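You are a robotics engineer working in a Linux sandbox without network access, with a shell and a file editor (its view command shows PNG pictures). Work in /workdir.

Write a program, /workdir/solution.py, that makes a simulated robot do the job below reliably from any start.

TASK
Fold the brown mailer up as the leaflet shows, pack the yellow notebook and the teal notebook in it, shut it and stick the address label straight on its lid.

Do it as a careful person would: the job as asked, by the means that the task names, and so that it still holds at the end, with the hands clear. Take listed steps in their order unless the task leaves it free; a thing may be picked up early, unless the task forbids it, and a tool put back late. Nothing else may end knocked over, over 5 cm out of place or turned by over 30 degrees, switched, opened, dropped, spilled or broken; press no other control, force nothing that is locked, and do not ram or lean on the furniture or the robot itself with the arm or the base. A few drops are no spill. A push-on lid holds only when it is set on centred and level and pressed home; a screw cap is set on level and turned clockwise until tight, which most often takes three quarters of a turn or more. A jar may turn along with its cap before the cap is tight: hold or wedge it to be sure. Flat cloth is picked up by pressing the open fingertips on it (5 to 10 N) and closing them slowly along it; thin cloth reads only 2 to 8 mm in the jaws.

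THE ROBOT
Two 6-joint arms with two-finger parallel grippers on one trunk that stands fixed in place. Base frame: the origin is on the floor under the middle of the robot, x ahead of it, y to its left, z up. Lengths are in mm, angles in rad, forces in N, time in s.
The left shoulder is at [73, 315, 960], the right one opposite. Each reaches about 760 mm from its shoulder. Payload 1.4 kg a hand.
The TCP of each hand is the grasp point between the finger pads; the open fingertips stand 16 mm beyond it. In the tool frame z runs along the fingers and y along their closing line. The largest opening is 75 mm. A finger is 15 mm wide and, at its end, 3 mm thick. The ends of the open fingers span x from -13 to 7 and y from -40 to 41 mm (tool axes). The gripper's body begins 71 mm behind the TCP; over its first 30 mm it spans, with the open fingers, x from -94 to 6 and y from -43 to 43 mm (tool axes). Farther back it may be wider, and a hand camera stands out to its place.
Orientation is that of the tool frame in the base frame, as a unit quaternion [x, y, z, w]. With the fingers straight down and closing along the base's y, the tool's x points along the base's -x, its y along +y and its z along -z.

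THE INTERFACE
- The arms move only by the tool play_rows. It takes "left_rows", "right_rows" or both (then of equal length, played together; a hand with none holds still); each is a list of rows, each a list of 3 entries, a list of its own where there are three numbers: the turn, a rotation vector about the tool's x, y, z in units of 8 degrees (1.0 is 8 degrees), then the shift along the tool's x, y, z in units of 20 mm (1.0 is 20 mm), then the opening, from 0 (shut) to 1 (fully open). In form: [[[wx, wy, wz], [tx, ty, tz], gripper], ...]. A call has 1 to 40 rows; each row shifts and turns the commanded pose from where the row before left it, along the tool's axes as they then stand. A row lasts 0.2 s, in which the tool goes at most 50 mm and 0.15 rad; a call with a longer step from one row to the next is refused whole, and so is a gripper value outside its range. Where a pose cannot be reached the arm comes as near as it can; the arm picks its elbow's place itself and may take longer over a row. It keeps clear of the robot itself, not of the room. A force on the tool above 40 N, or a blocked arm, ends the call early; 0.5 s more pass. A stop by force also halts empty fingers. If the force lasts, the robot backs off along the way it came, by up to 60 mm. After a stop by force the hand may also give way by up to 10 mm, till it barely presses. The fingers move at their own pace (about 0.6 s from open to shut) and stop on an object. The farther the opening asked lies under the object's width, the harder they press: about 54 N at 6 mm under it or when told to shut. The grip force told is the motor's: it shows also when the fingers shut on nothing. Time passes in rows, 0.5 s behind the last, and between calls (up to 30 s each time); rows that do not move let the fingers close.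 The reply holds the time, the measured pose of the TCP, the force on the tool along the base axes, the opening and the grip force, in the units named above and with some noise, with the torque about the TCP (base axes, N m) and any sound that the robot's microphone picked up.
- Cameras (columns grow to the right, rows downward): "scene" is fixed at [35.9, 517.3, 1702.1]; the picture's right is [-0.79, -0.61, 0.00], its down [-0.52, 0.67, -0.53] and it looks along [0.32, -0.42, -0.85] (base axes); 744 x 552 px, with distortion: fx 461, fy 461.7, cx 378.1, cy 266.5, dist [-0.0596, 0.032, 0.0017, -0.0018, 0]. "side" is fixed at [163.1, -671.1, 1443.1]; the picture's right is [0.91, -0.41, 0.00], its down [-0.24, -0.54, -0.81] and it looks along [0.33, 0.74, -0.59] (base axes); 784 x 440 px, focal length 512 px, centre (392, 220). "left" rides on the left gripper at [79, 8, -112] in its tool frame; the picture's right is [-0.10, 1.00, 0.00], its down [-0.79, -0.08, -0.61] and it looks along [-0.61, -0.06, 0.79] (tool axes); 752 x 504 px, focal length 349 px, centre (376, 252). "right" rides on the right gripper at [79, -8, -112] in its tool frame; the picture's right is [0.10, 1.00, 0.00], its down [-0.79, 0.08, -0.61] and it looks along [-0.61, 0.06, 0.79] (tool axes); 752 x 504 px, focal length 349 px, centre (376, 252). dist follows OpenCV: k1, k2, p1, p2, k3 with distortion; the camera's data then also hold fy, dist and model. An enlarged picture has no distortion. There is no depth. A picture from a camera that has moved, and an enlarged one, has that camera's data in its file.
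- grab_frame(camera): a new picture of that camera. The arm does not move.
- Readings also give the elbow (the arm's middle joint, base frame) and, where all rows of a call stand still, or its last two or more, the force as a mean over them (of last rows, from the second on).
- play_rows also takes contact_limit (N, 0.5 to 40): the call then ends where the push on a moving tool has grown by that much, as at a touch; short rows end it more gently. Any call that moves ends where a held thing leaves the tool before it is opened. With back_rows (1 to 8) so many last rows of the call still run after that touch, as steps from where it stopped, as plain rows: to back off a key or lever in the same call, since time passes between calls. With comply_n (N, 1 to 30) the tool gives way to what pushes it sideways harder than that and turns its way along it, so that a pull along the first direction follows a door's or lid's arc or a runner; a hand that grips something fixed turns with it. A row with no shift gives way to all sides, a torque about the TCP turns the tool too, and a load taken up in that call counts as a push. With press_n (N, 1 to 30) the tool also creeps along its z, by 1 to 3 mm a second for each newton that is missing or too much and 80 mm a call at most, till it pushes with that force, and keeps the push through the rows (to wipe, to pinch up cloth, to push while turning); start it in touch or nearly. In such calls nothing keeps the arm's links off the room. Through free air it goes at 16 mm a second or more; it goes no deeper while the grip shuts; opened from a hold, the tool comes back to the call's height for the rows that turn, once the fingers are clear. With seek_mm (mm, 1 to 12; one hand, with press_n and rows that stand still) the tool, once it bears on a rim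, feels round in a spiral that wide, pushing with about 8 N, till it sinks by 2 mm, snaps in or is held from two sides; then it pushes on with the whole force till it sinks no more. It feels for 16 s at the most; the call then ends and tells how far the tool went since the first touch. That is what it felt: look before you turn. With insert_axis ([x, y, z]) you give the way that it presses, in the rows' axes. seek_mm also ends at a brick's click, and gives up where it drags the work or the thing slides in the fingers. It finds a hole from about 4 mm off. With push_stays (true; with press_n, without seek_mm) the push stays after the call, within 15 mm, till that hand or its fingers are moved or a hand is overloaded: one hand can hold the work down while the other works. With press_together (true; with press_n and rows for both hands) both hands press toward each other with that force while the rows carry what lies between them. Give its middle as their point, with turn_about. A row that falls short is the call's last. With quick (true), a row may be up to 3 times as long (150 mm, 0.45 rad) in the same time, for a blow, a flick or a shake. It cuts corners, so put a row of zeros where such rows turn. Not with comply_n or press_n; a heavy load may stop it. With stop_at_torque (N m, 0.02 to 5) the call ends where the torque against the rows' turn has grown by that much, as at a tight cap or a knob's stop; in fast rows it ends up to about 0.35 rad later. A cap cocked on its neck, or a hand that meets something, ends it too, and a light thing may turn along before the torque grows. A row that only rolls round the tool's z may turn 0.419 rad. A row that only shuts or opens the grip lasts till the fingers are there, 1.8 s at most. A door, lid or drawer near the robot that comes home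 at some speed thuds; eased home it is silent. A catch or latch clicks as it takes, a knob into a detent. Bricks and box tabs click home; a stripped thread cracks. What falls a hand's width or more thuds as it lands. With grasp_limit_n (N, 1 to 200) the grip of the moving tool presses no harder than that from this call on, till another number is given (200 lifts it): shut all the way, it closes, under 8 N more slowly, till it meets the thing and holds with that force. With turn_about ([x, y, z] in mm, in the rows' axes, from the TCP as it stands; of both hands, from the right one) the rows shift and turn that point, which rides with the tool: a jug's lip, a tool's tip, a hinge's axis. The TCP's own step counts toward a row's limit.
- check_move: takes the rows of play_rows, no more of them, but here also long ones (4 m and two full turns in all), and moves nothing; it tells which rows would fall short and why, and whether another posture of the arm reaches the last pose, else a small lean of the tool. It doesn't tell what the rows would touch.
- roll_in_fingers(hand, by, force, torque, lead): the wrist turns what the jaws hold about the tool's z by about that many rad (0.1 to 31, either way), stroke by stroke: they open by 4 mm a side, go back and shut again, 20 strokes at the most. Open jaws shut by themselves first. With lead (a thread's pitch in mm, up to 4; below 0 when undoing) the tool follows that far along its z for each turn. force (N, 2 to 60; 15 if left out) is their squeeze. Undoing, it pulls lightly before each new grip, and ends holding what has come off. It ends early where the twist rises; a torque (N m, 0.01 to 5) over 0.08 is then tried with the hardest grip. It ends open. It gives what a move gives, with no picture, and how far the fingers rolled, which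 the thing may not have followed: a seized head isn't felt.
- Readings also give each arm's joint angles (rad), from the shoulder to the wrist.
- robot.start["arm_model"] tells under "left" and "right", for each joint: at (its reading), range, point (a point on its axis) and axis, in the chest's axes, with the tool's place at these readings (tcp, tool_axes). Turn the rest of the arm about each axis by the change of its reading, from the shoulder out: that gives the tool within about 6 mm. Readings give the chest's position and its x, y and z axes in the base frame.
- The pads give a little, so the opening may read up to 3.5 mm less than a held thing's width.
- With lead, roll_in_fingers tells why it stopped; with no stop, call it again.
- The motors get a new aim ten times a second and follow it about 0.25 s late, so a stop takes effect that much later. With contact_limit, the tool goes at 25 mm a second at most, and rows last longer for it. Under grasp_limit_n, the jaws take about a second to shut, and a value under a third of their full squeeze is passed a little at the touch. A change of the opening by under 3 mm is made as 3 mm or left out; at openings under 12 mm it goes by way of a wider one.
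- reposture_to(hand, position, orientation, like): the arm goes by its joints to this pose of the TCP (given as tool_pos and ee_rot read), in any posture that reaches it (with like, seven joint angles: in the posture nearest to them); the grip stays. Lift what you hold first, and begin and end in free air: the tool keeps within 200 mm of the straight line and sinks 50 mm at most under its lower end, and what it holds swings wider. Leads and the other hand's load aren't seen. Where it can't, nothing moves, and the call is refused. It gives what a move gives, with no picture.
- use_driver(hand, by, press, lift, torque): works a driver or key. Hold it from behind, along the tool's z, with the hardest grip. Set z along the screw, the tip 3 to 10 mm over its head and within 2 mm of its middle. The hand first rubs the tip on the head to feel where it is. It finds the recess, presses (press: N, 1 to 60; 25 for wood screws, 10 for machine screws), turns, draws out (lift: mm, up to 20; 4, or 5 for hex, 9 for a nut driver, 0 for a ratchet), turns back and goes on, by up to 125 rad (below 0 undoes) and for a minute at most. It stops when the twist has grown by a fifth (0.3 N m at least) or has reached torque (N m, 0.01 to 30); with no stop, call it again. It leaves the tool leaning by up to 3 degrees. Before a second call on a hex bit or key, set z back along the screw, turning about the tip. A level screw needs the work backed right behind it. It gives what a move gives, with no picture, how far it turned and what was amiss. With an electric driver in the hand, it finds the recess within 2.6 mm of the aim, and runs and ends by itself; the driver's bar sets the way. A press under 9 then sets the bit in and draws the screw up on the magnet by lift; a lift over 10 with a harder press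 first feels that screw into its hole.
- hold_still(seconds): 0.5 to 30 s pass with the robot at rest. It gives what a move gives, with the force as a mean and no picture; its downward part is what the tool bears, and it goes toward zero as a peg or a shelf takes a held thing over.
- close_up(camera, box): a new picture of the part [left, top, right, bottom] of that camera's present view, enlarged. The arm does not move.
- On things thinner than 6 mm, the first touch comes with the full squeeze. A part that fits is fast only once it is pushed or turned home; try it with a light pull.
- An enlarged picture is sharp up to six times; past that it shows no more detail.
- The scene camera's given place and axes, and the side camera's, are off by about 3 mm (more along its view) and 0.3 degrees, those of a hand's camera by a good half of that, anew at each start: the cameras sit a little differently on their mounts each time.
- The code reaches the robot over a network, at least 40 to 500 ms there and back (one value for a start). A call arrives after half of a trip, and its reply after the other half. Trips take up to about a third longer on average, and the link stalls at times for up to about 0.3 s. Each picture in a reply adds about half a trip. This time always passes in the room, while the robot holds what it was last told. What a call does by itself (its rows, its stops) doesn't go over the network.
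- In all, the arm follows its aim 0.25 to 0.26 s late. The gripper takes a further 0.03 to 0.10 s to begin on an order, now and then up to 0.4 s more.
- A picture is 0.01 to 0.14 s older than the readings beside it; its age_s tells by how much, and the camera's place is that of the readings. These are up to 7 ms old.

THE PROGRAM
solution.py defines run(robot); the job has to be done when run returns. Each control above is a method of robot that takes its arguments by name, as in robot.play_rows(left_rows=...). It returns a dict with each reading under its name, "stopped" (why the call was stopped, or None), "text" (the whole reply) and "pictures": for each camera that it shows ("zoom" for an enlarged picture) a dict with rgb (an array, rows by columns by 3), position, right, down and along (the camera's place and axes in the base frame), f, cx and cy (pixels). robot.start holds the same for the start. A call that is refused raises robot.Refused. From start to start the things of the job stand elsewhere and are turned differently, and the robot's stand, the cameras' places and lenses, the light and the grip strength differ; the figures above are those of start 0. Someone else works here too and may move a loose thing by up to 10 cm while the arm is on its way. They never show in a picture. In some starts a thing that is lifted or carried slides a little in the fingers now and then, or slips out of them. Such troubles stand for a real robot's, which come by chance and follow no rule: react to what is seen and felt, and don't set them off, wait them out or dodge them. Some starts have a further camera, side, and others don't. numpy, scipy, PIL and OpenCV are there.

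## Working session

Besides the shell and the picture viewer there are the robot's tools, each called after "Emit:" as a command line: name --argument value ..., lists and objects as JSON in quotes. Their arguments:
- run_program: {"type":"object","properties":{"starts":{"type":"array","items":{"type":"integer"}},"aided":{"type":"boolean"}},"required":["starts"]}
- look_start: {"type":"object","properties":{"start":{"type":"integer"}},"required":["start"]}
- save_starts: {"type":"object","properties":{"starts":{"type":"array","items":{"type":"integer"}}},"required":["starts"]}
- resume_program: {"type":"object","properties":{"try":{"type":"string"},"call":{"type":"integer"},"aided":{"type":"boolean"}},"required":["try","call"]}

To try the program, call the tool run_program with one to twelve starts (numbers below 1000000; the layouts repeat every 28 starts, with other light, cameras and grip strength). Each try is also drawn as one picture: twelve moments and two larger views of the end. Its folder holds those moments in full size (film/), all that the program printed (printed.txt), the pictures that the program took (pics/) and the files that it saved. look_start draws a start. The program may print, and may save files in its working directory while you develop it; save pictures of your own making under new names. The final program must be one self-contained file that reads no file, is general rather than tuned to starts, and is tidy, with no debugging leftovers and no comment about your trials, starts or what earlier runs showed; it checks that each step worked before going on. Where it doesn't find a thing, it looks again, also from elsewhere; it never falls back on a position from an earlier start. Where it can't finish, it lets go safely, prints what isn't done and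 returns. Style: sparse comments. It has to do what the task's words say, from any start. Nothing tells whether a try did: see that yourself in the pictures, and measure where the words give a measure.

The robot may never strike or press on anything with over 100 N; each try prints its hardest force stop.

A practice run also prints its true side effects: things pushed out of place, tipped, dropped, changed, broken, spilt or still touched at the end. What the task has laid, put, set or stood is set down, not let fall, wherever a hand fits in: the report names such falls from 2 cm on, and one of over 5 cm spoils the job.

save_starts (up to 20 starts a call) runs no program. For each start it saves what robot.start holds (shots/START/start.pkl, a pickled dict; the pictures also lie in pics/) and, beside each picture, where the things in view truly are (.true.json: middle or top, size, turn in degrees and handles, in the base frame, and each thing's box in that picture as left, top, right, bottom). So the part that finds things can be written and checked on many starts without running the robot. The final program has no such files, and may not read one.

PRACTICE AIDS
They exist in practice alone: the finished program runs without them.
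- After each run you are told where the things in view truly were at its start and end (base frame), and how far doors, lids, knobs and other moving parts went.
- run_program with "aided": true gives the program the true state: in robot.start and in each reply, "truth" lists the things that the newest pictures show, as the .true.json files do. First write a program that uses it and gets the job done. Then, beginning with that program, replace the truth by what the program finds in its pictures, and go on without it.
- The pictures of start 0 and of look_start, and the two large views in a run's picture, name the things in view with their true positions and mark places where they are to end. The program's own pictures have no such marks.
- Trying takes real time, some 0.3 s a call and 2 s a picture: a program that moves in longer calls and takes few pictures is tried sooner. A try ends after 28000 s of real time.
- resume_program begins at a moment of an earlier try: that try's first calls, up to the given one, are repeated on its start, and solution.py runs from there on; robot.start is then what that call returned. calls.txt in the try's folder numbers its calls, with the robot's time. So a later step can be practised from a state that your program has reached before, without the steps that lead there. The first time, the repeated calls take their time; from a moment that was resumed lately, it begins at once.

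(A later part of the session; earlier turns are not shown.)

```bash
cd /workdir; cat bench.py
```

```text
BOOK = block((-73, 73), (-4, 4), (-47, 47))
HOLDER = block((-60, 60), (-52, 52), (-1.5, 32))
FEEDER = [block((-60, 60), (-9, 99), (-1.5, 73.5)), block((-50, 50), (-19, -9), (63.5, 73.5))]
LABEL = block((-30, 30), (-42.5, 42.5), (-1, 1))
FRONT, BACK, SIDE = pose(rot(Z * np.pi), -62.5 * Y), pose(None, 62.5 * Y), pose(rot(-Z * np.pi / 2), 98.2 * X)
NOBODY = ([], [])
SHUT = dict(lid=91, tuck=88, wingL=91, wingR=91)


def at(R, p, tip=TIP):
    """The tool pose with orientation R that has a point of the tool at p."""
    return pose(R, np.asarray(p, float) - R @ np.asarray(tip, float))


def up(height):
    return pose(None, height * Z)


def tool(toward, lean, camera):
    """Fingers leaning from straight down toward a bearing, the camera at another bearing (degrees)."""
    a, t, c = np.radians([toward, lean, camera])
    return rot(t * np.array([np.sin(a), -np.cos(a), 0])) @ aim(-Z, [np.cos(c), np.sin(c), 0])


def standing(R, p, opening=0.0):
    """Like at, with the lowest point of the fingers at the height of p."""
    T = at(R, p)
    return up(p[2] - lowest([(f, T @ pose(None, [0, s * 37.5 * opening, 0])) for s in (1, -1) for f in FINGERS[s]])) @ T


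def station(frame, T, opening=0.0, push=0 * Z):
    """A tool pose with its opening and push, given in a frame that may be a mirror image."""
    return frame @ T @ np.diag([1, np.sign(np.linalg.det(frame)), 1, 1]), opening, frame[:3, :3] @ push


def radial(angle):
    """Along a flap folded by an angle about the x axis, and square to it in the way it folds."""
    c, s = np.cos(np.radians(angle)), np.sin(np.radians(angle))
    return np.array([0, c, s]), np.array([0, -s, c])


class Routes:
    """The cheapest ways along which the mailer can slide, on a grid of x, y and yaw."""
    NEXT = np.stack(np.mgrid[-1:2, -1:2, -1:2], -1)
    LENGTHS = np.linalg.norm(NEXT * [15, 15, 26], axis=-1)

    def __init__(self, angles, things, rim, depth, left, x):
        self.grid = np.stack(np.meshgrid(x + np.arange(-90, 181, 15), np.arange(-345, 346, 15), np.arange(0, 360, 10), indexing='ij'), -1)
        self.outline = np.vstack([apply(T, CUT[name][0]) for name, T in panel_poses(np.eye(4), angles).items()])[::4]
        self.rim, free = rim, np.zeros((400, 250), np.uint8)
        free[:int(left / 4) + 200, 30:int(depth / 4)] = 1
        for parts in things:
            cv2.fillConvexPoly(free, cv2.convexHull(np.int32(corners(parts)[:, :2] / 4 + [0, 200])), 0)
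        self.room = 4 * (cv2.distanceTransform(free, cv2.DIST_L2, 5) - cv2.distanceTransform(1 - free, cv2.DIST_L2, 5))
        self.tolls = np.array([self.toll(row) for row in self.grid])
        self.tolls[[0, -1]] = self.tolls[:, [0, -1]] = 1e4

    def toll(self, places):
        """What it costs to come near other things or the table's edge."""
        P = (places[..., :1] + 1j * places[..., 1:2]) + np.exp(1j * np.radians(places[..., 2:])) * (self.outline[:, 0] + 1j * self.outline[:, 1])
        room = self.room[np.clip(P.imag / 4 + 200, 0, 399).astype(int), np.clip(P.real / 4, 0, 249).astype(int)].min(-1)
        overhang = self.rim + 68 - np.minimum(P.real.mean(-1) + 15, places[..., 0])
        return (np.maximum(35 - room, 0) / 6) ** 2 + 20 * np.maximum(5 - room, 0) + (np.maximum(overhang, 0) / 4) ** 2

    def spread(self, place):
        self.costs = np.full(self.tolls.shape, 1e7)
        self.costs.flat[np.linalg.norm(apart(self.grid, place), axis=-1).argmin()] = 0
        for _ in range(60):
            self.costs = np.minimum(self.costs, self.tolls + grey_erosion(self.costs, structure=-self.LENGTHS, mode='wrap'))

    def way_to(self, cell):
        """The poses that lead to a cell, without the start."""
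        way = []
        while self.costs[cell] > 0:
            way.insert(0, placed(self.grid[cell]))
            cells = (cell + self.NEXT.reshape(-1, 3)) % self.costs.shape
            cell = tuple(cells[np.argmin(self.costs[tuple(cells.T)] + np.where(self.LENGTHS > 0, self.LENGTHS, 1e7).ravel())])
        return way


def placed(place):
    return flat_pose(*place[:2], np.radians(place[2]))


def apart(places, place):
    d = places - np.asarray(place, float)
    d[..., 2] = np.degrees(wrap(np.radians(d[..., 2])))
    return d


class Bench:
    """Knows where things stand, and slides the mailer to where the hands have room."""
    FINE = np.r_[0.7, 0.7, 0.5, [1.5] * (len(NAMES) - 1)]

    def __init__(self, robot):
        self.rig = Mover(robot)
        self.eyes = Eyes(self.rig)
        self.B, self.angles, self.loose, self.locked = None, dict.fromkeys(NAMES[1:], 0.0), {}, []
        self.holder, self.feeder, self.waiting = None, None, list(SLOTS)
        self.depth, self.wary = 630.0, False

    def survey(self):
        rig, eyes, views = self.rig, self.eyes, []
        if self.B is None:
            self.B, views = eyes.calibrate()
            self.update()
            self.depth = max(self.depth, corners(rig.things['mailer'])[:, 0].max() + 10)
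            self.widen(rig.things['mailer'])
        views += [eyes.shoot(c) for c in eyes.offsets]
        for hand in HANDS:
            views.append(eyes.scan(hand))
            rig.park(hand)
        rig.rim = rig.rim or table_edge(views)
        self.find_holder(views)
        self.find_feeder(views)
        rig.floor, rig.depth = TABLE, max(self.depth + 25, self.holder[0, 3] + 125, self.feeder[0, 3] + 60)

    def widen(self, parts):
        """The room's wall is some way beyond whatever stands on the table."""
        self.rig.wall = max(self.rig.wall, corners(parts)[:, 1].max() + 45)

    def find(self, what, marks, T, views, *sight):
        """Looks at a thing from new places until two pictures agree on where it is; T is where it was last seen."""
        yaws, fresh = np.arange(0, 360, 6) if T is None else np.degrees(yaw_of(T)) + np.arange(-48, 49, 6), []
        T = locate(views, marks, yaws)[1] if T is None else T
        for attempt in range(8):
            hand = HANDS[attempt % 2 if attempt in (4, 5) else int(T[1, 3] < 0)]
            self.rig.park(other(hand))
            fresh.append(self.eyes.scan(hand, views) if attempt in (4, 5) else self.eyes.regard(hand, T, marks, fresh, *sight))
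            T = locate([*views, *fresh], marks, yaws)[1]
            best = sorted(fresh, key=lambda view: likeness([view], marks, T))[-2:]
            score, T = polish(best, marks, T, (2, 1))
            self.found(what, T, [likeness([v], marks, T) for v in fresh])  #DEV
            if score > 1 and likeness(best[:1], marks, T) > 0.3:
                return T
        raise Stuck(f'the {what} is not in sight')

    def find_holder(self, views=()):
        marks = [mark for colour in self.waiting for mark in book_marks(colour, SLOTS[colour][1])]
        self.holder = self.find('notebook holder', marks, self.holder, views, Y, 0.6)
        self.stock()
        self.widen(self.rig.things['holder'])

    def stock(self, without=None):
        self.rig.things['holder'] = [(HOLDER, self.holder)] + [(BOOK, self.holder @ pose(None, SLOTS[c])) for c in self.waiting if c != without]

    def find_feeder(self, views=()):
        self.feeder = self.find('label', FEEDER_MARKS, self.feeder, views)
        self.rig.things['feeder'] = [(part, self.feeder) for part in FEEDER]

    def update(self):
        coming = {name: middle for name, (_, middle, _) in self.loose.items()}
        self.rig.things['mailer'] = card_solids(self.B, self.angles) + (card_solids(self.B, {**self.angles, **coming}) if coming else [])

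    def closed(self):
        """A lid whose tuck flap isn't behind the front wall springs up farther than this."""
        return bool(self.angles['lid'] > 66)

    def expect(self, **outcomes):
        """Notes the lowest, likeliest and highest angle at which creases will rest after the coming move."""
        self.loose.update(outcomes)
        self.update()

    def tracker(self, views, B, shift, ranges):
        fast = [name + tag for tag in self.locked for name in ('fear', 'bear', 'outer', 'top', 'inner')]
        covered = [name for name in fast if 'ear' in name] + ['wingL', 'wingR', 'tuck'] * self.closed()
        sigma = [0.3 if name in fast + covered else np.ptp(ranges[name]) / 2 if name in ranges else 3 for name in NAMES[1:]]
        return Tracker(views, Tracker.pack(B, self.angles), np.r_[shift, shift, shift / 2, sigma], covered)

    def track(self, views, shift, ranges):
        """The best fit to some views, with its quality; a poor one is tried again from a rough search."""
        fits = []
        for widened, (turn, enough) in enumerate(((0, 0.72), (44, 0.55), (44, 0.5), (180, 0))):
            B = self.B
            if turn:
                B = locate(views, mailer_marks(self.angles), np.degrees(yaw_of(B)) + np.arange(-turn, turn + 1, 4), B[:2, 3], 140)[1]
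            if widened == 2:
                ranges = {name: (-30, 130) for name in NAMES[1:] if name[-1] not in self.locked or 'wing' in name}
            tracker = self.tracker(views, B, shift, ranges)
            fits.append((tracker.search(ranges) - 0.04 * widened, tracker))
            if max(quality for quality, _ in fits) > enough:
                break
        return max(fits, key=lambda fit: fit[0])

    def look(self, hands=HANDS, shift=6.0):
        """Measures the mailer; each picture is taken from where it tells the most."""
        eyes, ranges = self.eyes, {name: (low, high) for name, (low, _, high) in self.loose.items()}
        self.angles.update({name: middle for name, (_, middle, _) in self.loose.items()})
        tracker, views = self.tracker([], self.B, shift, ranges), []
        middle = corners(card_solids(self.B, self.angles)).mean(0)
        wanted = [0, 1, 2] + [NAMES.index(name) + 2 for name in ranges]
        worth = lambda view: -0.5 * np.log(tracker.foresee(view)[1] + self.FINE ** 2) @ np.where(np.isin(np.arange(len(self.FINE)), wanted), 1, 0.3)
        for attempt in range(5):
            views = views[-2:] + [eyes.peek(hands, middle, worth, views)]
            if not attempt:
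                count, camera = max([(0, '')] + [(tracker.foresee(eyes.preview(c))[0], c) for c in eyes.offsets])
                views += [eyes.shoot(camera, middle, 280)] if count > 50 else []
            quality, fit = self.track(views, shift, ranges)
            sure = np.all(np.diag(fit.spread)[wanted] < 6 * self.FINE[wanted] ** 2) and len(views) > 1
            self.looked(quality, fit, views, sure)  #DEV
            if quality > (0.6 if attempt < 3 else 0.45) and (sure or attempt):
                self.B, angles = fit.unpack(fit.state)
                self.angles.update(angles)
                self.angles.update(SHUT if self.closed() else {})
                self.loose = {}
                return self.update()
            tracker = fit if quality > 0.6 else tracker
        raise Stuck('the mailer is not in sight')

    def approach(self, hand, T, opening):
        """Goes to a pose near the mailer, and makes sure that it has not been moved meanwhile."""
        self.rig.travel(hand, T, opening, rest=2)
        if self.wary and not self.loose:
            self.wary, tracker = False, self.tracker([self.eyes.shoot(hand)], self.B, 2.0, {})
            tracker.fit((5, 4, 3))
            self.glanced(tracker)  #DEV
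            if tracker.found.sum() < 0.4 * (tracker.sought.sum() - 30):
                raise Stuck('the mailer has been moved')

    def put(self, hand, T, opening, force):
        self.approach(hand, up(30) @ T, opening)
        above, touching = (up(4) @ T, opening, 0 * Z), (T, opening, -1.5 * Z)
        self.rig.go(hand, above, above, touching, touching, touching, (T, opening, -force * Z), step=10)

    def lift(self, hand, height=60):
        T = self.rig[hand].true()
        self.rig.go(hand, (T, None, 0 * Z), up(height) @ T, step=15)

    def frame(self, side):
        return self.B @ np.diag([side, 1., 1, 1])

    def settle(self, *options, shun=()):
        """Slides the mailer until the hands have room. Each option is (y, yaw, stations): the place liked best, and
        the (hands, station) that must be possible for the mailer as it stands. Returns the number of the one reached."""
        rig, x, before, known = self.rig, max(400, self.rig.rim + 72), inv(self.B), {}
        routes = Routes(self.angles, [rig.things['holder'], rig.things['feeder'], *shun], rig.rim, self.depth, rig.wall - 15, x)

        def dislike(k, places):
            return 2 * routes.toll(places) + np.abs(apart(places, [x, *options[k][:2]])) @ [1 / 3, 1 / 8, 1 / 1.5]

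        def cramp(k, place):
            if (k, *place) not in known:
                D = placed(place) @ before
                rooms = [max(rig.clearance(h, (D @ T, opening, D[:3, :3] @ push), NOBODY, [], 16) for h in hands) for hands, (T, opening, push) in options[k][2]]
                known[(k, *place)] = sum((16 - room) ** 2 / 4 for room in rooms)
            return known[(k, *place)]

        dislikes = np.array([[dislike(k, row) for row in routes.grid] for k in range(len(options))])
        for moves in range(14):
            here = Tracker.pack(self.B, self.angles)[:3]
            stay, option = min((dislike(k, here) + cramp(k, here), k) for k in range(len(options)))
            routes.spread(here)
            costs, best, goal = dislikes + 0.04 * routes.costs, stay - 10 - 3 * moves, None
            for i in np.argsort(costs, axis=None)[:400]:
                k, *cell = np.unravel_index(i, costs.shape)
                if costs.flat[i] >= best:
                    break
                cost = costs.flat[i] + cramp(k, routes.grid[tuple(cell)])
                if cost < best:
                    best, goal = cost, tuple(cell)
            print('settle', here, round(stay), '->', goal and routes.grid[goal], round(best), len(known))  #DEV
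            if goal is None or moves > 11 and stay < best + 40:
                return option
            way = routes.way_to(goal) or [placed(routes.grid[goal])]
            self.carry(way) if self.angles['front'] > 70 and self.angles['lid'] < 30 else self.drag(way[:6][-1])
        raise Stuck('the mailer does not get to where the hands have room')

    def drag(self, goal):
        """Slides the mailer toward a pose with two fingertips on it. It follows only in part, and turns only while it slides, so they go farther and in loops."""
        rig, options, force, start = self.rig, [], 10, self.B
        turn, shares = wrap(yaw_of(goal) - yaw_of(start)), np.linspace(0, 1, 6)
        height = 49.5 if self.closed() else 1.5

        def way(T, s):
            A = start @ T
            return pose(rot(2.2 * turn * s * Z) @ A[:3, :3], (A + 1.3 * (blend(start, goal, s) @ T - A))[:3, 3])

        for hand in HANDS:
            for x, y, camera in np.ndindex(3, 6 if self.angles['back'] < 3 else 2, 12):
                T = standing(tool(0, 0, 30 * camera), [40 * x - 40, 40 * y - 20, height], 1.0)
                slack = np.minimum.accumulate([min(rig[hand].slack(way(T, s)), (way(T, s)[0, 3] - rig.rim - 45) / 100) for s in shares])
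                n = int(np.sum(slack >= 0.1))
                if n > 1:
                    options.append((n + 2 * min(slack[n - 1], 0.4) - np.hypot(40 * x - 40, 40 * y - 60) / 400, n, hand, T))
        walls = lambda s: card_solids(blend(start, goal, s), self.angles, ['floor']) if self.angles['back'] > 45 > self.angles['lid'] else []
        for _, n, hand, T in sorted(options, key=lambda option: -option[0]):
            if all(rig.clearance(hand, (way(T, s), 1, -force * Z), NOBODY, walls(s)) > 6 for s in shares[:n]):
                break
        else:
            raise Stuck('no hand reaches the mailer')
        rig.park(other(hand))
        self.put(hand, way(T, 0), 1, force)
        end = shares[n - 1]
        loops = np.ceil(max(500 * abs(turn) * end - np.linalg.norm((way(T, end) - way(T, 0))[:3, 3]) - 8, 0) / 130)
        poses = [pose(None, rot(2 * np.pi * loops * s * Z)[0] * min(22, 90 * loops * min(s, 1 - s))) @ way(T, s * end) for s in np.linspace(0, 1, int(10 * loops) + n)]
        rig.go(hand, *[(B, 1, force * (0.42 * unit((B - A)[:3, 3]) - Z)) for A, B in zip(poses, poses[1:])], step=16, rest=2)
        self.note(f'dragged {loops} to {Tracker.pack(blend(start, goal, end), self.angles)[:3]}', hand)  #DEV
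        self.B = blend(start, goal, 0.85 * end)
        self.update()
        self.lift(hand, 35)
        self.look([hand], 15)

    def carry(self, way):
        """Takes the mailer by its front wall and slides it along as much of a way as one grip allows."""
        rig, angle = self.rig, self.angles['front']
        way = [self.B] + [way[i] for i in np.unique(np.round(np.linspace(-1, len(way) - 1, 6)[1:]).clip(0).astype(int))]
        grip = lambda x, slant, camera, lean: FRONT @ at(rot(X * np.radians(angle - 90 + lean)) @ tool(0, slant, 180 * (camera > 0)), x * X + 24 * radial(angle + lean)[0])
        for n in range(len(way), 1, -1):
            moments = [(B, rise, card_solids(B, self.angles, ['front'])) for B, rise in [(way[n - 1], 38), (way[0], 38)] + [(B, 0) for B in way[:n]]]
            with contextlib.suppress(Stuck):
                hand, found = rig.either(lambda *x: [((up(rise) @ B @ grip(*x), 0.3, 0 * Z), card) for B, rise, card in moments], [0, 0, 0, 12], [55, 25, 50, 10])
                break
        else:
            raise Stuck('no hand reaches the front wall')
        T = grip(*found)
        self.approach(hand, up(38) @ self.B @ T, 0.5)
        rig.go(hand, self.B @ T)
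        rig.jaws(hand, 0, grasp_limit_n=20)
        self.note('gripped', hand)  #DEV
        rig.go(hand, *[B @ T for B in way[1:n]], step=18, rest=2)
        self.B = way[n - 1]
        self.update()
        rig.jaws(hand, 0.5, grasp_limit_n=200)
        rig.go(hand, up(38) @ self.B @ T)
        self.look([hand])
```

```bash
cd /workdir; cat fold.py
```

```text
def bearing(angle, inward, forward):
    along, square = radial(angle)
    return forward * square - inward * along


def pusher(angle, length, depth, lean, camera=0, x=0.0, slant=0.0, width=0.0):
    """The leading finger behind a flap that is folded about the x axis, reaching in under its edge by depth."""
    along, square = radial(angle)
    gape = np.radians(max(0, 83 - lean - angle))
    p = x * X + (length - depth * np.cos(gape)) * along - (1.5 + depth * np.sin(gape)) * square
    R = rot(-X * np.radians(lean)) @ tool(180, slant, camera)
    T = at(R, p, [0, -(2.5 + width / 2) * np.sign(R[1, 1]), 16])
    return up(max(0, -1.5 - lowest([(FINGERS[s][0], T) for s in (1, -1)]))) @ T


def against(name, P, T):
    """T moved square to a panel at P until the shut fingers touch its outer face."""
    points = apply(inv(P) @ T, np.vstack([TIP] + [f.points for s in (1, -1) for f in FINGERS[s][:2]]))
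    near = CARD[name].distance(points * [1, 1, 0]) < 0
    return pose(None, P[:3, 2] * (-1.5 - points[near | (np.arange(len(points)) == 0), 2].max())) @ T


class Folder(Bench):
    """Folds the walls. Moves are laid out for side 1; for side -1 they are mirrored."""
    # Where the holding hand presses: x, y, bearing of its lean, lean, bearing of its camera; their leeway; its push.
    HOLDS = {'back': ([10, -32, 100, 46, 10], [30, 5, 25, 10, 30], [0, 2, -21]),
             'front': ([50, 10, 200, 22, 0], [35, 20, 90, 20, 80], [0, -4.5, -24]),
             'side': ([-50, -20, 35, 25, 305], [20, 20, 50, 12, 45], [2.5, 0, -18]),
             'lid': ([-42, -10, 55, 34, 290], [15, 15, 35, 14, 45], [2.5, 1, -13])}
    EARS = {'bear': [135, 28, 212, 0.1], 'fear': [130, 22, 208, 0.3]}

    def press(self, side, kind, spot=None):
        x, y, *turn = self.HOLDS[kind][0] if spot is None else spot
        return station(self.frame(side), standing(tool(*turn), [x, y, 15.5 if kind == 'lid' else 1.5]), 0, np.array(self.HOLDS[kind][2]))

    def hold(self, hand, way, best, spread, mates):
        """Presses shut fingers down at way(numbers), clear of the other arm's coming postures and of the card that goes with each."""
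        now = self.rig.bodies(other(hand))
        make = lambda *x: [(way(x), *mate) for mate in mates] + [((up(30) @ way(x)[0], 0, 0 * Z), now, [])]
        found = way(self.rig.choose(hand, make, best, spread))
        self.put(hand, found[0], 0, -found[2][2])
        self.rig.go(hand, found)

    def hold_down(self, hand, side, kind, mates):
        self.hold(hand, lambda spot: self.press(side, kind, spot), *self.HOLDS[kind][:2], mates)

    def card(self, *skip, **angles):
        """The card to keep clear of; the upright lid may be pushed back a little."""
        return card_solids(self.B, {**self.angles, 'back': min(self.angles['back'], 78), **angles}, skip)

    def seen_from(self, side):
        swap = str.maketrans('LR', 'RL') if side < 0 else {}
        return {name.translate(swap): angle for name, angle in self.angles.items()}

    def edge(self, frame, panel, point):
        """Angle and distance of a point of a panel, seen from the crease of a frame."""
        p = apply(inv(frame) @ panel_poses(self.B, self.angles)[panel], point)
        return np.degrees(np.arctan2(p[2], p[1])), np.hypot(*p[1:])

    def touch(self, side, name, point, R, force=0, rise=0, **angles):
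        """The station at which shut fingers push on the outer face of a panel."""
        P = panel_poses(np.eye(4), {**self.seen_from(side), **angles})[name]
        T = against(name, P, at(R, apply(P, [*point, -1.5])))
        return station(self.frame(side), up(rise) @ T, 0, force * P[:3, 2])

    def sweep(self, hand, frame, way, angle, end, force, most, step=16):
        """Pushes a flap round its crease, harder as the finger lags; way(angle, force) is the station there."""
        arm = self.rig[hand]
        for _ in range(int((end - angle) / step) + 5):
            target = min(angle + step, end)
            self.rig.go(hand, way(target, force), step=8)
            goal, tip = (apply(inv(frame) @ T, TIP) for T in (arm.goal, arm.bent()))
            lag = np.degrees(wrap(np.arctan2(goal[2], goal[1]) - np.arctan2(tip[2], tip[1])))
            self.note(f'sweep {target:.0f} lag {lag:.0f} rho {np.hypot(*tip[1:]):.0f}/{np.hypot(*goal[1:]):.0f} R {force:.1f}')  #DEV
            if abs(lag) > 40 or np.hypot(*tip[1:]) < 17:
                raise Stuck('the finger has slipped along the flap')
            angle, force = target - lag, np.clip(force + 0.002 * lag * np.hypot(*goal[1:]), 0, most)
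            if target == end and lag < 3:
                break

    def pry_way(self, frame, length, x, slant=0.0):
        """Stations at which the pad of an open finger bears on the cut edge of a flap."""
        def way(angle, force=0, inward=0, away=0 * Z):
            along, square = radial(angle)
            T = at(rot(-X * np.radians(8)) @ tool(180, slant, 0), x * X + length * along - 1.5 * square + away, TIP - 37.5 * Y)
            return station(frame, T, 1, bearing(angle, inward, force))
        return way

    def pry(self, hand, side, way, tops, force):
        """Lifts a flat flap by friction: a little, so that the pad can get below its edge, then far enough to leave a set."""
        rig = self.rig
        rig.travel(hand, way(0, 0, 0, [0, 8, 25])[0], 1)
        rig[hand].tip = TIP - 37.5 * side * Y
        for top in tops:
            rig.go(hand, way(0, 0, 0, [0, 8, 4]), way(0, -5, 0, [0, 8, 0]), step=7, rest=1)
            rig.go(hand, way(0, -4, 3, [0, 8, 0]), *[way(0, -4, 7.5)] * 2, way(0, -4, 6.5), way(0, 0, 6.5), step=5, rest=1)
            arc = np.linspace(0, top, int(top / 6) + 1)[1:]
            rig.go(hand, *[way(angle, force * min(1, angle / 15), np.interp(angle, [16, 28], [6.5, 3.5])) for angle in arc], step=10, rest=8)
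            self.note('pried', hand)  #DEV
            rig.go(hand, way(0.4 * top, 0, 2), way(0.4 * top), way(0.4 * top, 0, 0, [0, 12, 0]), step=14)
        rig.go(hand, way(0.4 * top, 0, 0, [0, 12, 30]), step=14)
        rig[hand].tip = TIP

    def pinch_way(self, side, x, tilt, width=60, force=22, inward=0):
        T = at(tool(-90, tilt, 0), [x, 0.5 * width - 77, 1.5], TIP - width / 2 * Y)
        return station(self.frame(side), T, width / 75, inward * Y - force * Z)

    def back_way(self, side, length=212.5, first=10):
        def way(angle, force, inward=0, away=0 * Z):
            T = pusher(angle, length, np.interp(angle, [60, 85, 110, 114], [first, 40, 82, 170]), np.interp(angle, [0, 30, 90], [10, 20, 35]), 0, 20)
            return station(self.frame(side) @ BACK, pose(None, away) @ T, 0, bearing(angle, inward, force))
        return way

    def front_way(self, side, depth=10):
        def way(angle, force, away=0 * Z):
            T = pusher(angle, 48, np.interp(angle, [60, 90], [depth, 10]), np.interp(angle, [20, 140], [18, 30]), 180, 40, -10)
            return station(self.frame(side) @ FRONT, pose(None, away) @ T, 0, bearing(angle, 0 if np.any(away) else np.interp(angle, [25, 60], [5, 0]), force))
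        return way

    def lay_crosswise(self):
        """Lays the mailer with its lid toward one arm and its front toward the other; returns the side that this makes."""
        options = []
        for side in (1, -1):
            near, far, back, front = [HANDS[side < 0]], [HANDS[side > 0]], self.back_way(side), self.front_way(side)
            stations = [(far, self.pry_way(self.frame(side) @ BACK, 212.5, 20)(0)), (far, back(10, 0, 0, [0, 18, 0])), (far, back(50, 2)),
                        (far, back(105, 2)), (far, back(155, 10)), (near, self.press(side, 'back')), (near, front(20, 0, [0, 12, 0])),
                        (near, front(150, 7)), (far, self.press(side, 'front')), (HANDS, self.pinch_way(side, 40, 28))]
            options.append((105 * side, 90 + 80 * side, stations))
        return (1, -1)[self.settle(*options)]

    def pry_front(self):
        """One finger stands on the floor while the other squeezes the wall's edge and tips it up."""
        rig, side = self.rig, self.lay_crosswise()
        card = self.card('floor', 'front', 'outerL', 'outerR', 'fearL', 'fearR') if self.angles['back'] > 30 else []
        hand, (x, top) = rig.either(lambda x, top: [(self.pinch_way(side, x, tilt), card) for tilt in (0, top)], [50, 28], [28, 4])
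        way = lambda *rest: self.pinch_way(side, x, *rest)
        self.approach(hand, up(25) @ way(-3, 75)[0], 1)
        self.expect(front=(-3, 20, 45))
        rig[hand].tip = TIP - 22 * side * Y
        rig.go(hand, (up(4) @ way(-3, 75)[0], 1, 0 * Z), way(-3, 75, 22, 4), step=10)
        rig.jaws(hand, 0.7, grasp_limit_n=19)
        rig[hand].tip = TIP - 45 * side * Y
        T, _, push = way(top, 66, 21, 4)
        rig.go(hand, (T, 0.7, push), turn=0.065)
        self.note(f"pried {rig.reply[hand + '_grasp_force']}", hand)  #DEV
        rig.go(hand, way(top, 75, 0), up(18) @ way(top, 75)[0], up(50) @ way(-3, 75)[0], grasp_limit_n=200)
        rig[hand].tip = TIP

    def fold_back(self):
        """Sweeps the lid up and over, and holds the back wall bent past upright, since it springs back."""
        rig, side = self.rig, self.lay_crosswise()
        hand, way = HANDS[side > 0], self.back_way(side)
        rig.park(other(hand))
        rig.travel(hand, way(self.angles['back'], 0, 0, [0, 20, 110])[0], 1)
        mates = [(rig.bodies(hand, way(angle, force)), self.card('floor', back=min(angle, 143))) for angle, force in ((155, 10), (110, 2))]
        self.hold_down(other(hand), side, 'back', mates)
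        for attempt in range(5):
            frame = self.frame(side) @ BACK
            start, length = self.edge(frame, 'tuck', [0, 275, 0])
            if start > 3:
                break
            if attempt == 4:
                raise Stuck('the lid does not come up')
            self.expect(back=(-3, 6, 20), lid=(-4, 3, 15))
            self.pry(hand, side, self.pry_way(frame, 212.5, 20), (10, 36), 1.3)
            self.look([hand])
        way = self.back_way(side, length, np.clip(length * np.sin(np.radians(start)) - 3, 4, 18))
        rig.travel(hand, way(start, 0, 0, [0, 18, 30])[0], 0)
        self.expect(back=(0, 86, 100), lid=(-8, 5, 70), bearL=(-45, -10, 10), bearR=(-45, -10, 10))
        rig.go(hand, way(start, 0, 0, [0, 18, 0]), way(start, 0), step=10)
        self.note('under', hand, other(hand))  #DEV
        self.sweep(hand, frame, way, start, 110, 1.3, 2.4, step=21)
        rig.go(hand, *[way(angle, force, 0.5 * force) for angle, force in ((111, 1.7), (112, 2.2), (113, 3), (114, 4.6))], step=10, rest=1)
        self.note('slid', hand)  #DEV
        self.sweep(hand, frame, way, 114, 155, 5, 12, step=14)
        rig.wait(10)
        self.note('over', hand, other(hand))  #DEV
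        rig.go(hand, way(130, 3), *[way(angle, 0) for angle in (118, 105, 90)], way(90, 0, 0, [0, 30, 60]), step=16)
        self.lift(other(hand))

    def fold_front(self):
        if self.angles['front'] < 10:
            return self.pry_front()
        rig, side = self.rig, self.lay_crosswise()
        hand, start = HANDS[side < 0], self.angles['front']
        way = self.front_way(side, np.clip(48 * np.sin(np.radians(start)) - 3, 4, 12))
        rig.park(other(hand))
        rig.travel(hand, way(start, 0, [0, 40, 70])[0], 0)
        mates = [(rig.bodies(hand, way(angle, 7)), self.card('floor', 'outerL', 'outerR', front=angle)) for angle in (150, 20, 50, 90, 130)]
        self.hold_down(other(hand), side, 'front', mates + [(rig.bodies(hand, way(start, 0, [0, 12, 20])), [])])
        rig.travel(hand, way(start, 0, [0, 12, 20])[0], 0)
        self.expect(front=(0, 86, 100), fearL=(-45, -10, 10), fearR=(-45, -10, 10))
        rig.go(hand, way(start, 0, [0, 12, 0]), way(start, 0), step=5)
        self.note('touch', hand, other(hand))  #DEV
        self.sweep(hand, self.frame(side) @ FRONT, way, start, 155, 5, 12)
        rig.wait(8)
        self.note('over', hand, other(hand))  #DEV
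        rig.go(hand, way(130, 3), way(105, 0), way(82, 0), way(82, 0, [0, 15, 40]), step=15)
        self.lift(other(hand))

    def ear_way(self, side, name, toward, lean, camera, turn):
        sign = 1 if name == 'bear' else -1
        return lambda angle, *push: self.touch(side, name + 'R', (135, 86 * sign), tool(toward, lean, camera - sign * turn * angle), *push, **{name + 'R': angle})

    def flap_way(self, side, first=10):
        def way(angle, force, away=0 * Z):
            width = np.interp(angle, [50, 90], [0, 52])
            lean, slant = np.interp(angle, [10, 40, 90, 160], [14, 20, 20, 0]), np.interp(angle, [10, 70], [12, 33])
            T = pusher(angle, 101, np.interp(angle, [50, 90], [first, 15]), lean, 0, np.interp(angle, [10, 80], [30, 4]), slant, width)
            return station(self.frame(side) @ SIDE, pose(None, away) @ T, width / 75, bearing(angle, 0, force))
        return way

    def roll_way(self, side, angle, force, outward=0, away=0 * Z):
        T = pusher(angle, 53, np.interp(angle, [90, 180], [13, 16]), np.interp(angle, [90, 160], [20, 0]), 0, 4, 33, 52)
        return station(self.frame(side) @ SIDE @ up(48), pose(None, away) @ T, 52 / 75, bearing(angle, outward, force))

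    def wipe_way(self, side, height, force=0, inner=None, tilt=0.0):
        inner, outer = inner or np.interp(height, [30, 52], [-26, -35]), np.interp(height, [36, 45], [3, 15]) + 0.6 * tilt
        T = at(rot(X * np.radians(tilt)) @ tool(180, 33, 0), [4, (inner + outer) / 2, height])
        return station(self.frame(side) @ SIDE, T, (outer - inner) / 75, -force * Z - np.interp(height, [25, 45], [0, 1]) * Y)

    def fold_side(self, side):
        """Turns a side's ears in, raises its wall and rolls it over them, while the other hand holds the floor."""
        rig, hand, tag = self.rig, HANDS[side > 0], 'LR'[side > 0]
        rolling = lambda: [self.roll_way(side, 185, 5), self.wipe_way(side, 12, 5), self.roll_way(side, 120, 5), self.wipe_way(side, 12, 3, -9, 15)]
        stations = [self.pry_way(self.frame(side) @ SIDE, 101, 40, 8)(0, -4, 6.5, [0, 8, 0]), self.flap_way(side)(10, 0, [0, 15, 0]), *rolling()[:2]]
        stations += [self.ear_way(side, name, *best)(angle, 1.5) for name, best in self.EARS.items() for angle in (-20, 148)]
        self.settle((15 * side, -90, [([hand], s) for s in stations] + [([other(hand)], self.press(side, 'side'))]))
        rig.clear()
        mate, ears = rig.bodies(other(hand), self.press(side, 'side')), {}
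        for name, best in self.EARS.items():
            card = self.card(name + tag, 'floor', back=self.angles['back'])
            make = lambda *x: [(self.ear_way(side, name, *x)(angle, 1.5), mate, card) for angle in (148, self.angles[name + tag] - 20, 40, 100)]
            if self.angles['outer' + tag] < 30:
                ears[name] = rig.choose(hand, make, best, [25, 9, 16, 0.2])
        stations = rolling() + [self.ear_way(side, name, *x)(angle, 1.5) for name, x in ears.items() for angle in (148, 90)]
        card = self.card('floor', back=self.angles['back']) + ([] if self.locked else self.card('floor', back=92, lid=self.angles['lid'] + 8))
        self.hold_down(other(hand), side, 'side', [(rig.bodies(hand, s), card) for s in stations])
        for attempt in range(5):
            low = [name for name in ears if self.angles[name + tag] < 75]
            if low and attempt > 2:
                raise Stuck('an ear does not stay in')
            for name in low:
                self.fold_ear(hand, name + tag, self.ear_way(side, name, *ears[name]))
            if not low:
                if self.locked or not ears or min(self.angles['front'], self.angles['back']) > 83.5 - attempt:
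                    break
                self.straighten(side)
            self.look([hand])
        self.raise_side(side)
        self.lock_side(side)
        self.lift(other(hand), 70)

    def fold_ear(self, hand, name, way):
        rig, behind = self.rig, self.angles[name] - 20
        rig.travel(hand, way(behind, 0, 45)[0], 0)
        wall = PANELS[name][0]
        self.expect(**{name: (-30, 85, 115), wall: tuple(self.angles[wall] + np.array([-12, -3, 5]))})
        rig.go(hand, way(behind), *[way(angle, 1.1) for angle in np.linspace(behind + 20, 145, 10)], step=9, rest=1)
        rig.wait(5)
        self.note('ear', hand)  #DEV
        rig.go(hand, way(125, 0.5), way(100, 0), way(100, 0, 55), step=15)

    def straighten(self, side):
        """Pushes the long walls upright, so that their ears don't stand in the way of the side wall."""
        rig, hand, now = self.rig, HANDS[side > 0], self.angles
        mate = rig.bodies(other(hand))
        for wall, name, point, before, after, force in (
                ('front', 'front', (62, -99), dict(front=now['front'] - 16), dict(front=91), 3.5),
                ('back', 'tuck', (55, 262), dict(back=now['back'] - 5), dict(back=92, lid=now['lid'] + 8), 0.8)):
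            if now[wall] > 86:
                continue
            way = lambda R, *push, **angles: self.touch(side, name, point, R, *push, **angles)
            moments = ((0, 30, before), (force, 0, after), (0, 0, before))
            make = lambda *x: [(way(tool(*x), *push, **angles), mate, card_solids(self.B, {**now, **angles}, [name])) for *push, angles in moments]
            R = tool(*rig.choose(hand, make, [90, 20, 240], [70, 20, 80]))
            rig.travel(hand, way(R, 0, 30, **before)[0], 0)
            self.expect(**{wall: (now[wall] - 5, 87, 95)})
            rig.go(hand, way(R, **before), way(R, force, **after), step=7, rest=4)
            self.note('straight', hand)  #DEV
            rig.go(hand, way(R, **before), way(R, 0, 30, **before), step=10)

    def raise_side(self, side):
        rig, hand, tag = self.rig, HANDS[side > 0], 'LR'[side > 0]
        for attempt in range(5):
            frame = self.frame(side) @ SIDE
            start, _ = self.edge(frame, 'inner' + tag, [199.2 * side, 0, 0])
            if start > 5:
                break
            if attempt == 4:
                raise Stuck('a side flap does not come up')
            self.expect(**{'outer' + tag: (-3, 10, 28)})
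            self.pry(hand, side, self.pry_way(frame, 101, 40, 8), (14, 38), 1.7)
            self.look([hand])
        outcome = {'outer' + tag: (0, 89, 95), 'top' + tag: (0, 80, 100), 'inner' + tag: (0, 95, 115)}
        if self.angles['top' + tag] + self.angles['inner' + tag] > 45:  # a flap that is already curled is met lower down
            rig.travel(hand, *self.roll_way(side, 165, 0, 0, [0, 100, 25])[:2])
            self.expect(**outcome)
            rig.go(hand, self.roll_way(side, 165, 0, 0, [0, 100, -4]), self.roll_way(side, 165, 1, 2, [0, 30, -4]), step=8)
        else:
            way = self.flap_way(side, np.clip(101 * np.sin(np.radians(start)) - 3, 4, 15))
            rig.travel(hand, *way(start, 0, [0, 15, 30])[:2])
            self.expect(**outcome)
            rig.go(hand, way(start, 0, [0, 15, 0]), way(start, 0), step=10)
            self.note('under', hand, other(hand))  #DEV
            self.sweep(hand, frame, way, start, 90, 1.8, 4, step=20)
            rig.go(hand, *[self.roll_way(side, *moment) for moment in ((90, 2), (120, 2.7), (150, 3))], step=7)
        rig.go(hand, self.roll_way(side, 170, 3, -0.5), self.roll_way(side, 180, 3, -1), step=7, rest=1)
        self.note('rolled', hand)  #DEV

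    def lock_side(self, side):
        """Wipes the inner wall down, and pinches and tilts the double wall until its tabs click."""
        rig, hand, tag, clicks = self.rig, HANDS[side > 0], 'LR'[side > 0], self.rig.clicks
        rig.go(hand, *[self.wipe_way(side, height, 3) for height in (52, 44, 34, 22, 12)], self.wipe_way(side, 12, 1), step=6, rest=1)
        self.note('wiped', hand)  #DEV
        rig.jaws(hand, 0, grasp_limit_n=25)
        for tilt, force in ((0, 0), (0, -3), (6, 0), (12, 5), (12, 12), (17, 3), (20, 10)):
            rig.go(hand, (self.wipe_way(side, 12, 0, -9, tilt)[0], 0, -force * Z), rest=3)
            self.note(f'tilt {tilt} {force}', hand)  #DEV
            if rig.clicks > clicks and tilt >= 12:
                break
        rig.go(hand, (self.wipe_way(side, 12, 0, -9)[0], 0, 0 * Z))
        rig.jaws(hand, 0.5, grasp_limit_n=200)
        ridge = lambda height, force=0: station(self.frame(side) @ SIDE, standing(tool(180, 33, 0), [4, -3.4, height]), 0, -force * Z)
        rig.go(hand, ridge(62)[0], step=14)
        rig.jaws(hand, 0)
        rig.go(hand, ridge(50), ridge(49.5, 14), rest=8)
        self.note('ridge', hand)  #DEV
        rig.go(hand, ridge(50), ridge(100), step=15)
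        if rig.clicks > clicks:
            self.locked.append(tag)
            self.loose = {}
            self.angles.update({name + tag: angle for name, angle in dict(fear=89.5, bear=89.5, outer=89.4, top=86.5, inner=92.7).items()})
            self.expect(front=(80, 89, 95), back=(80, 89, 95))
```

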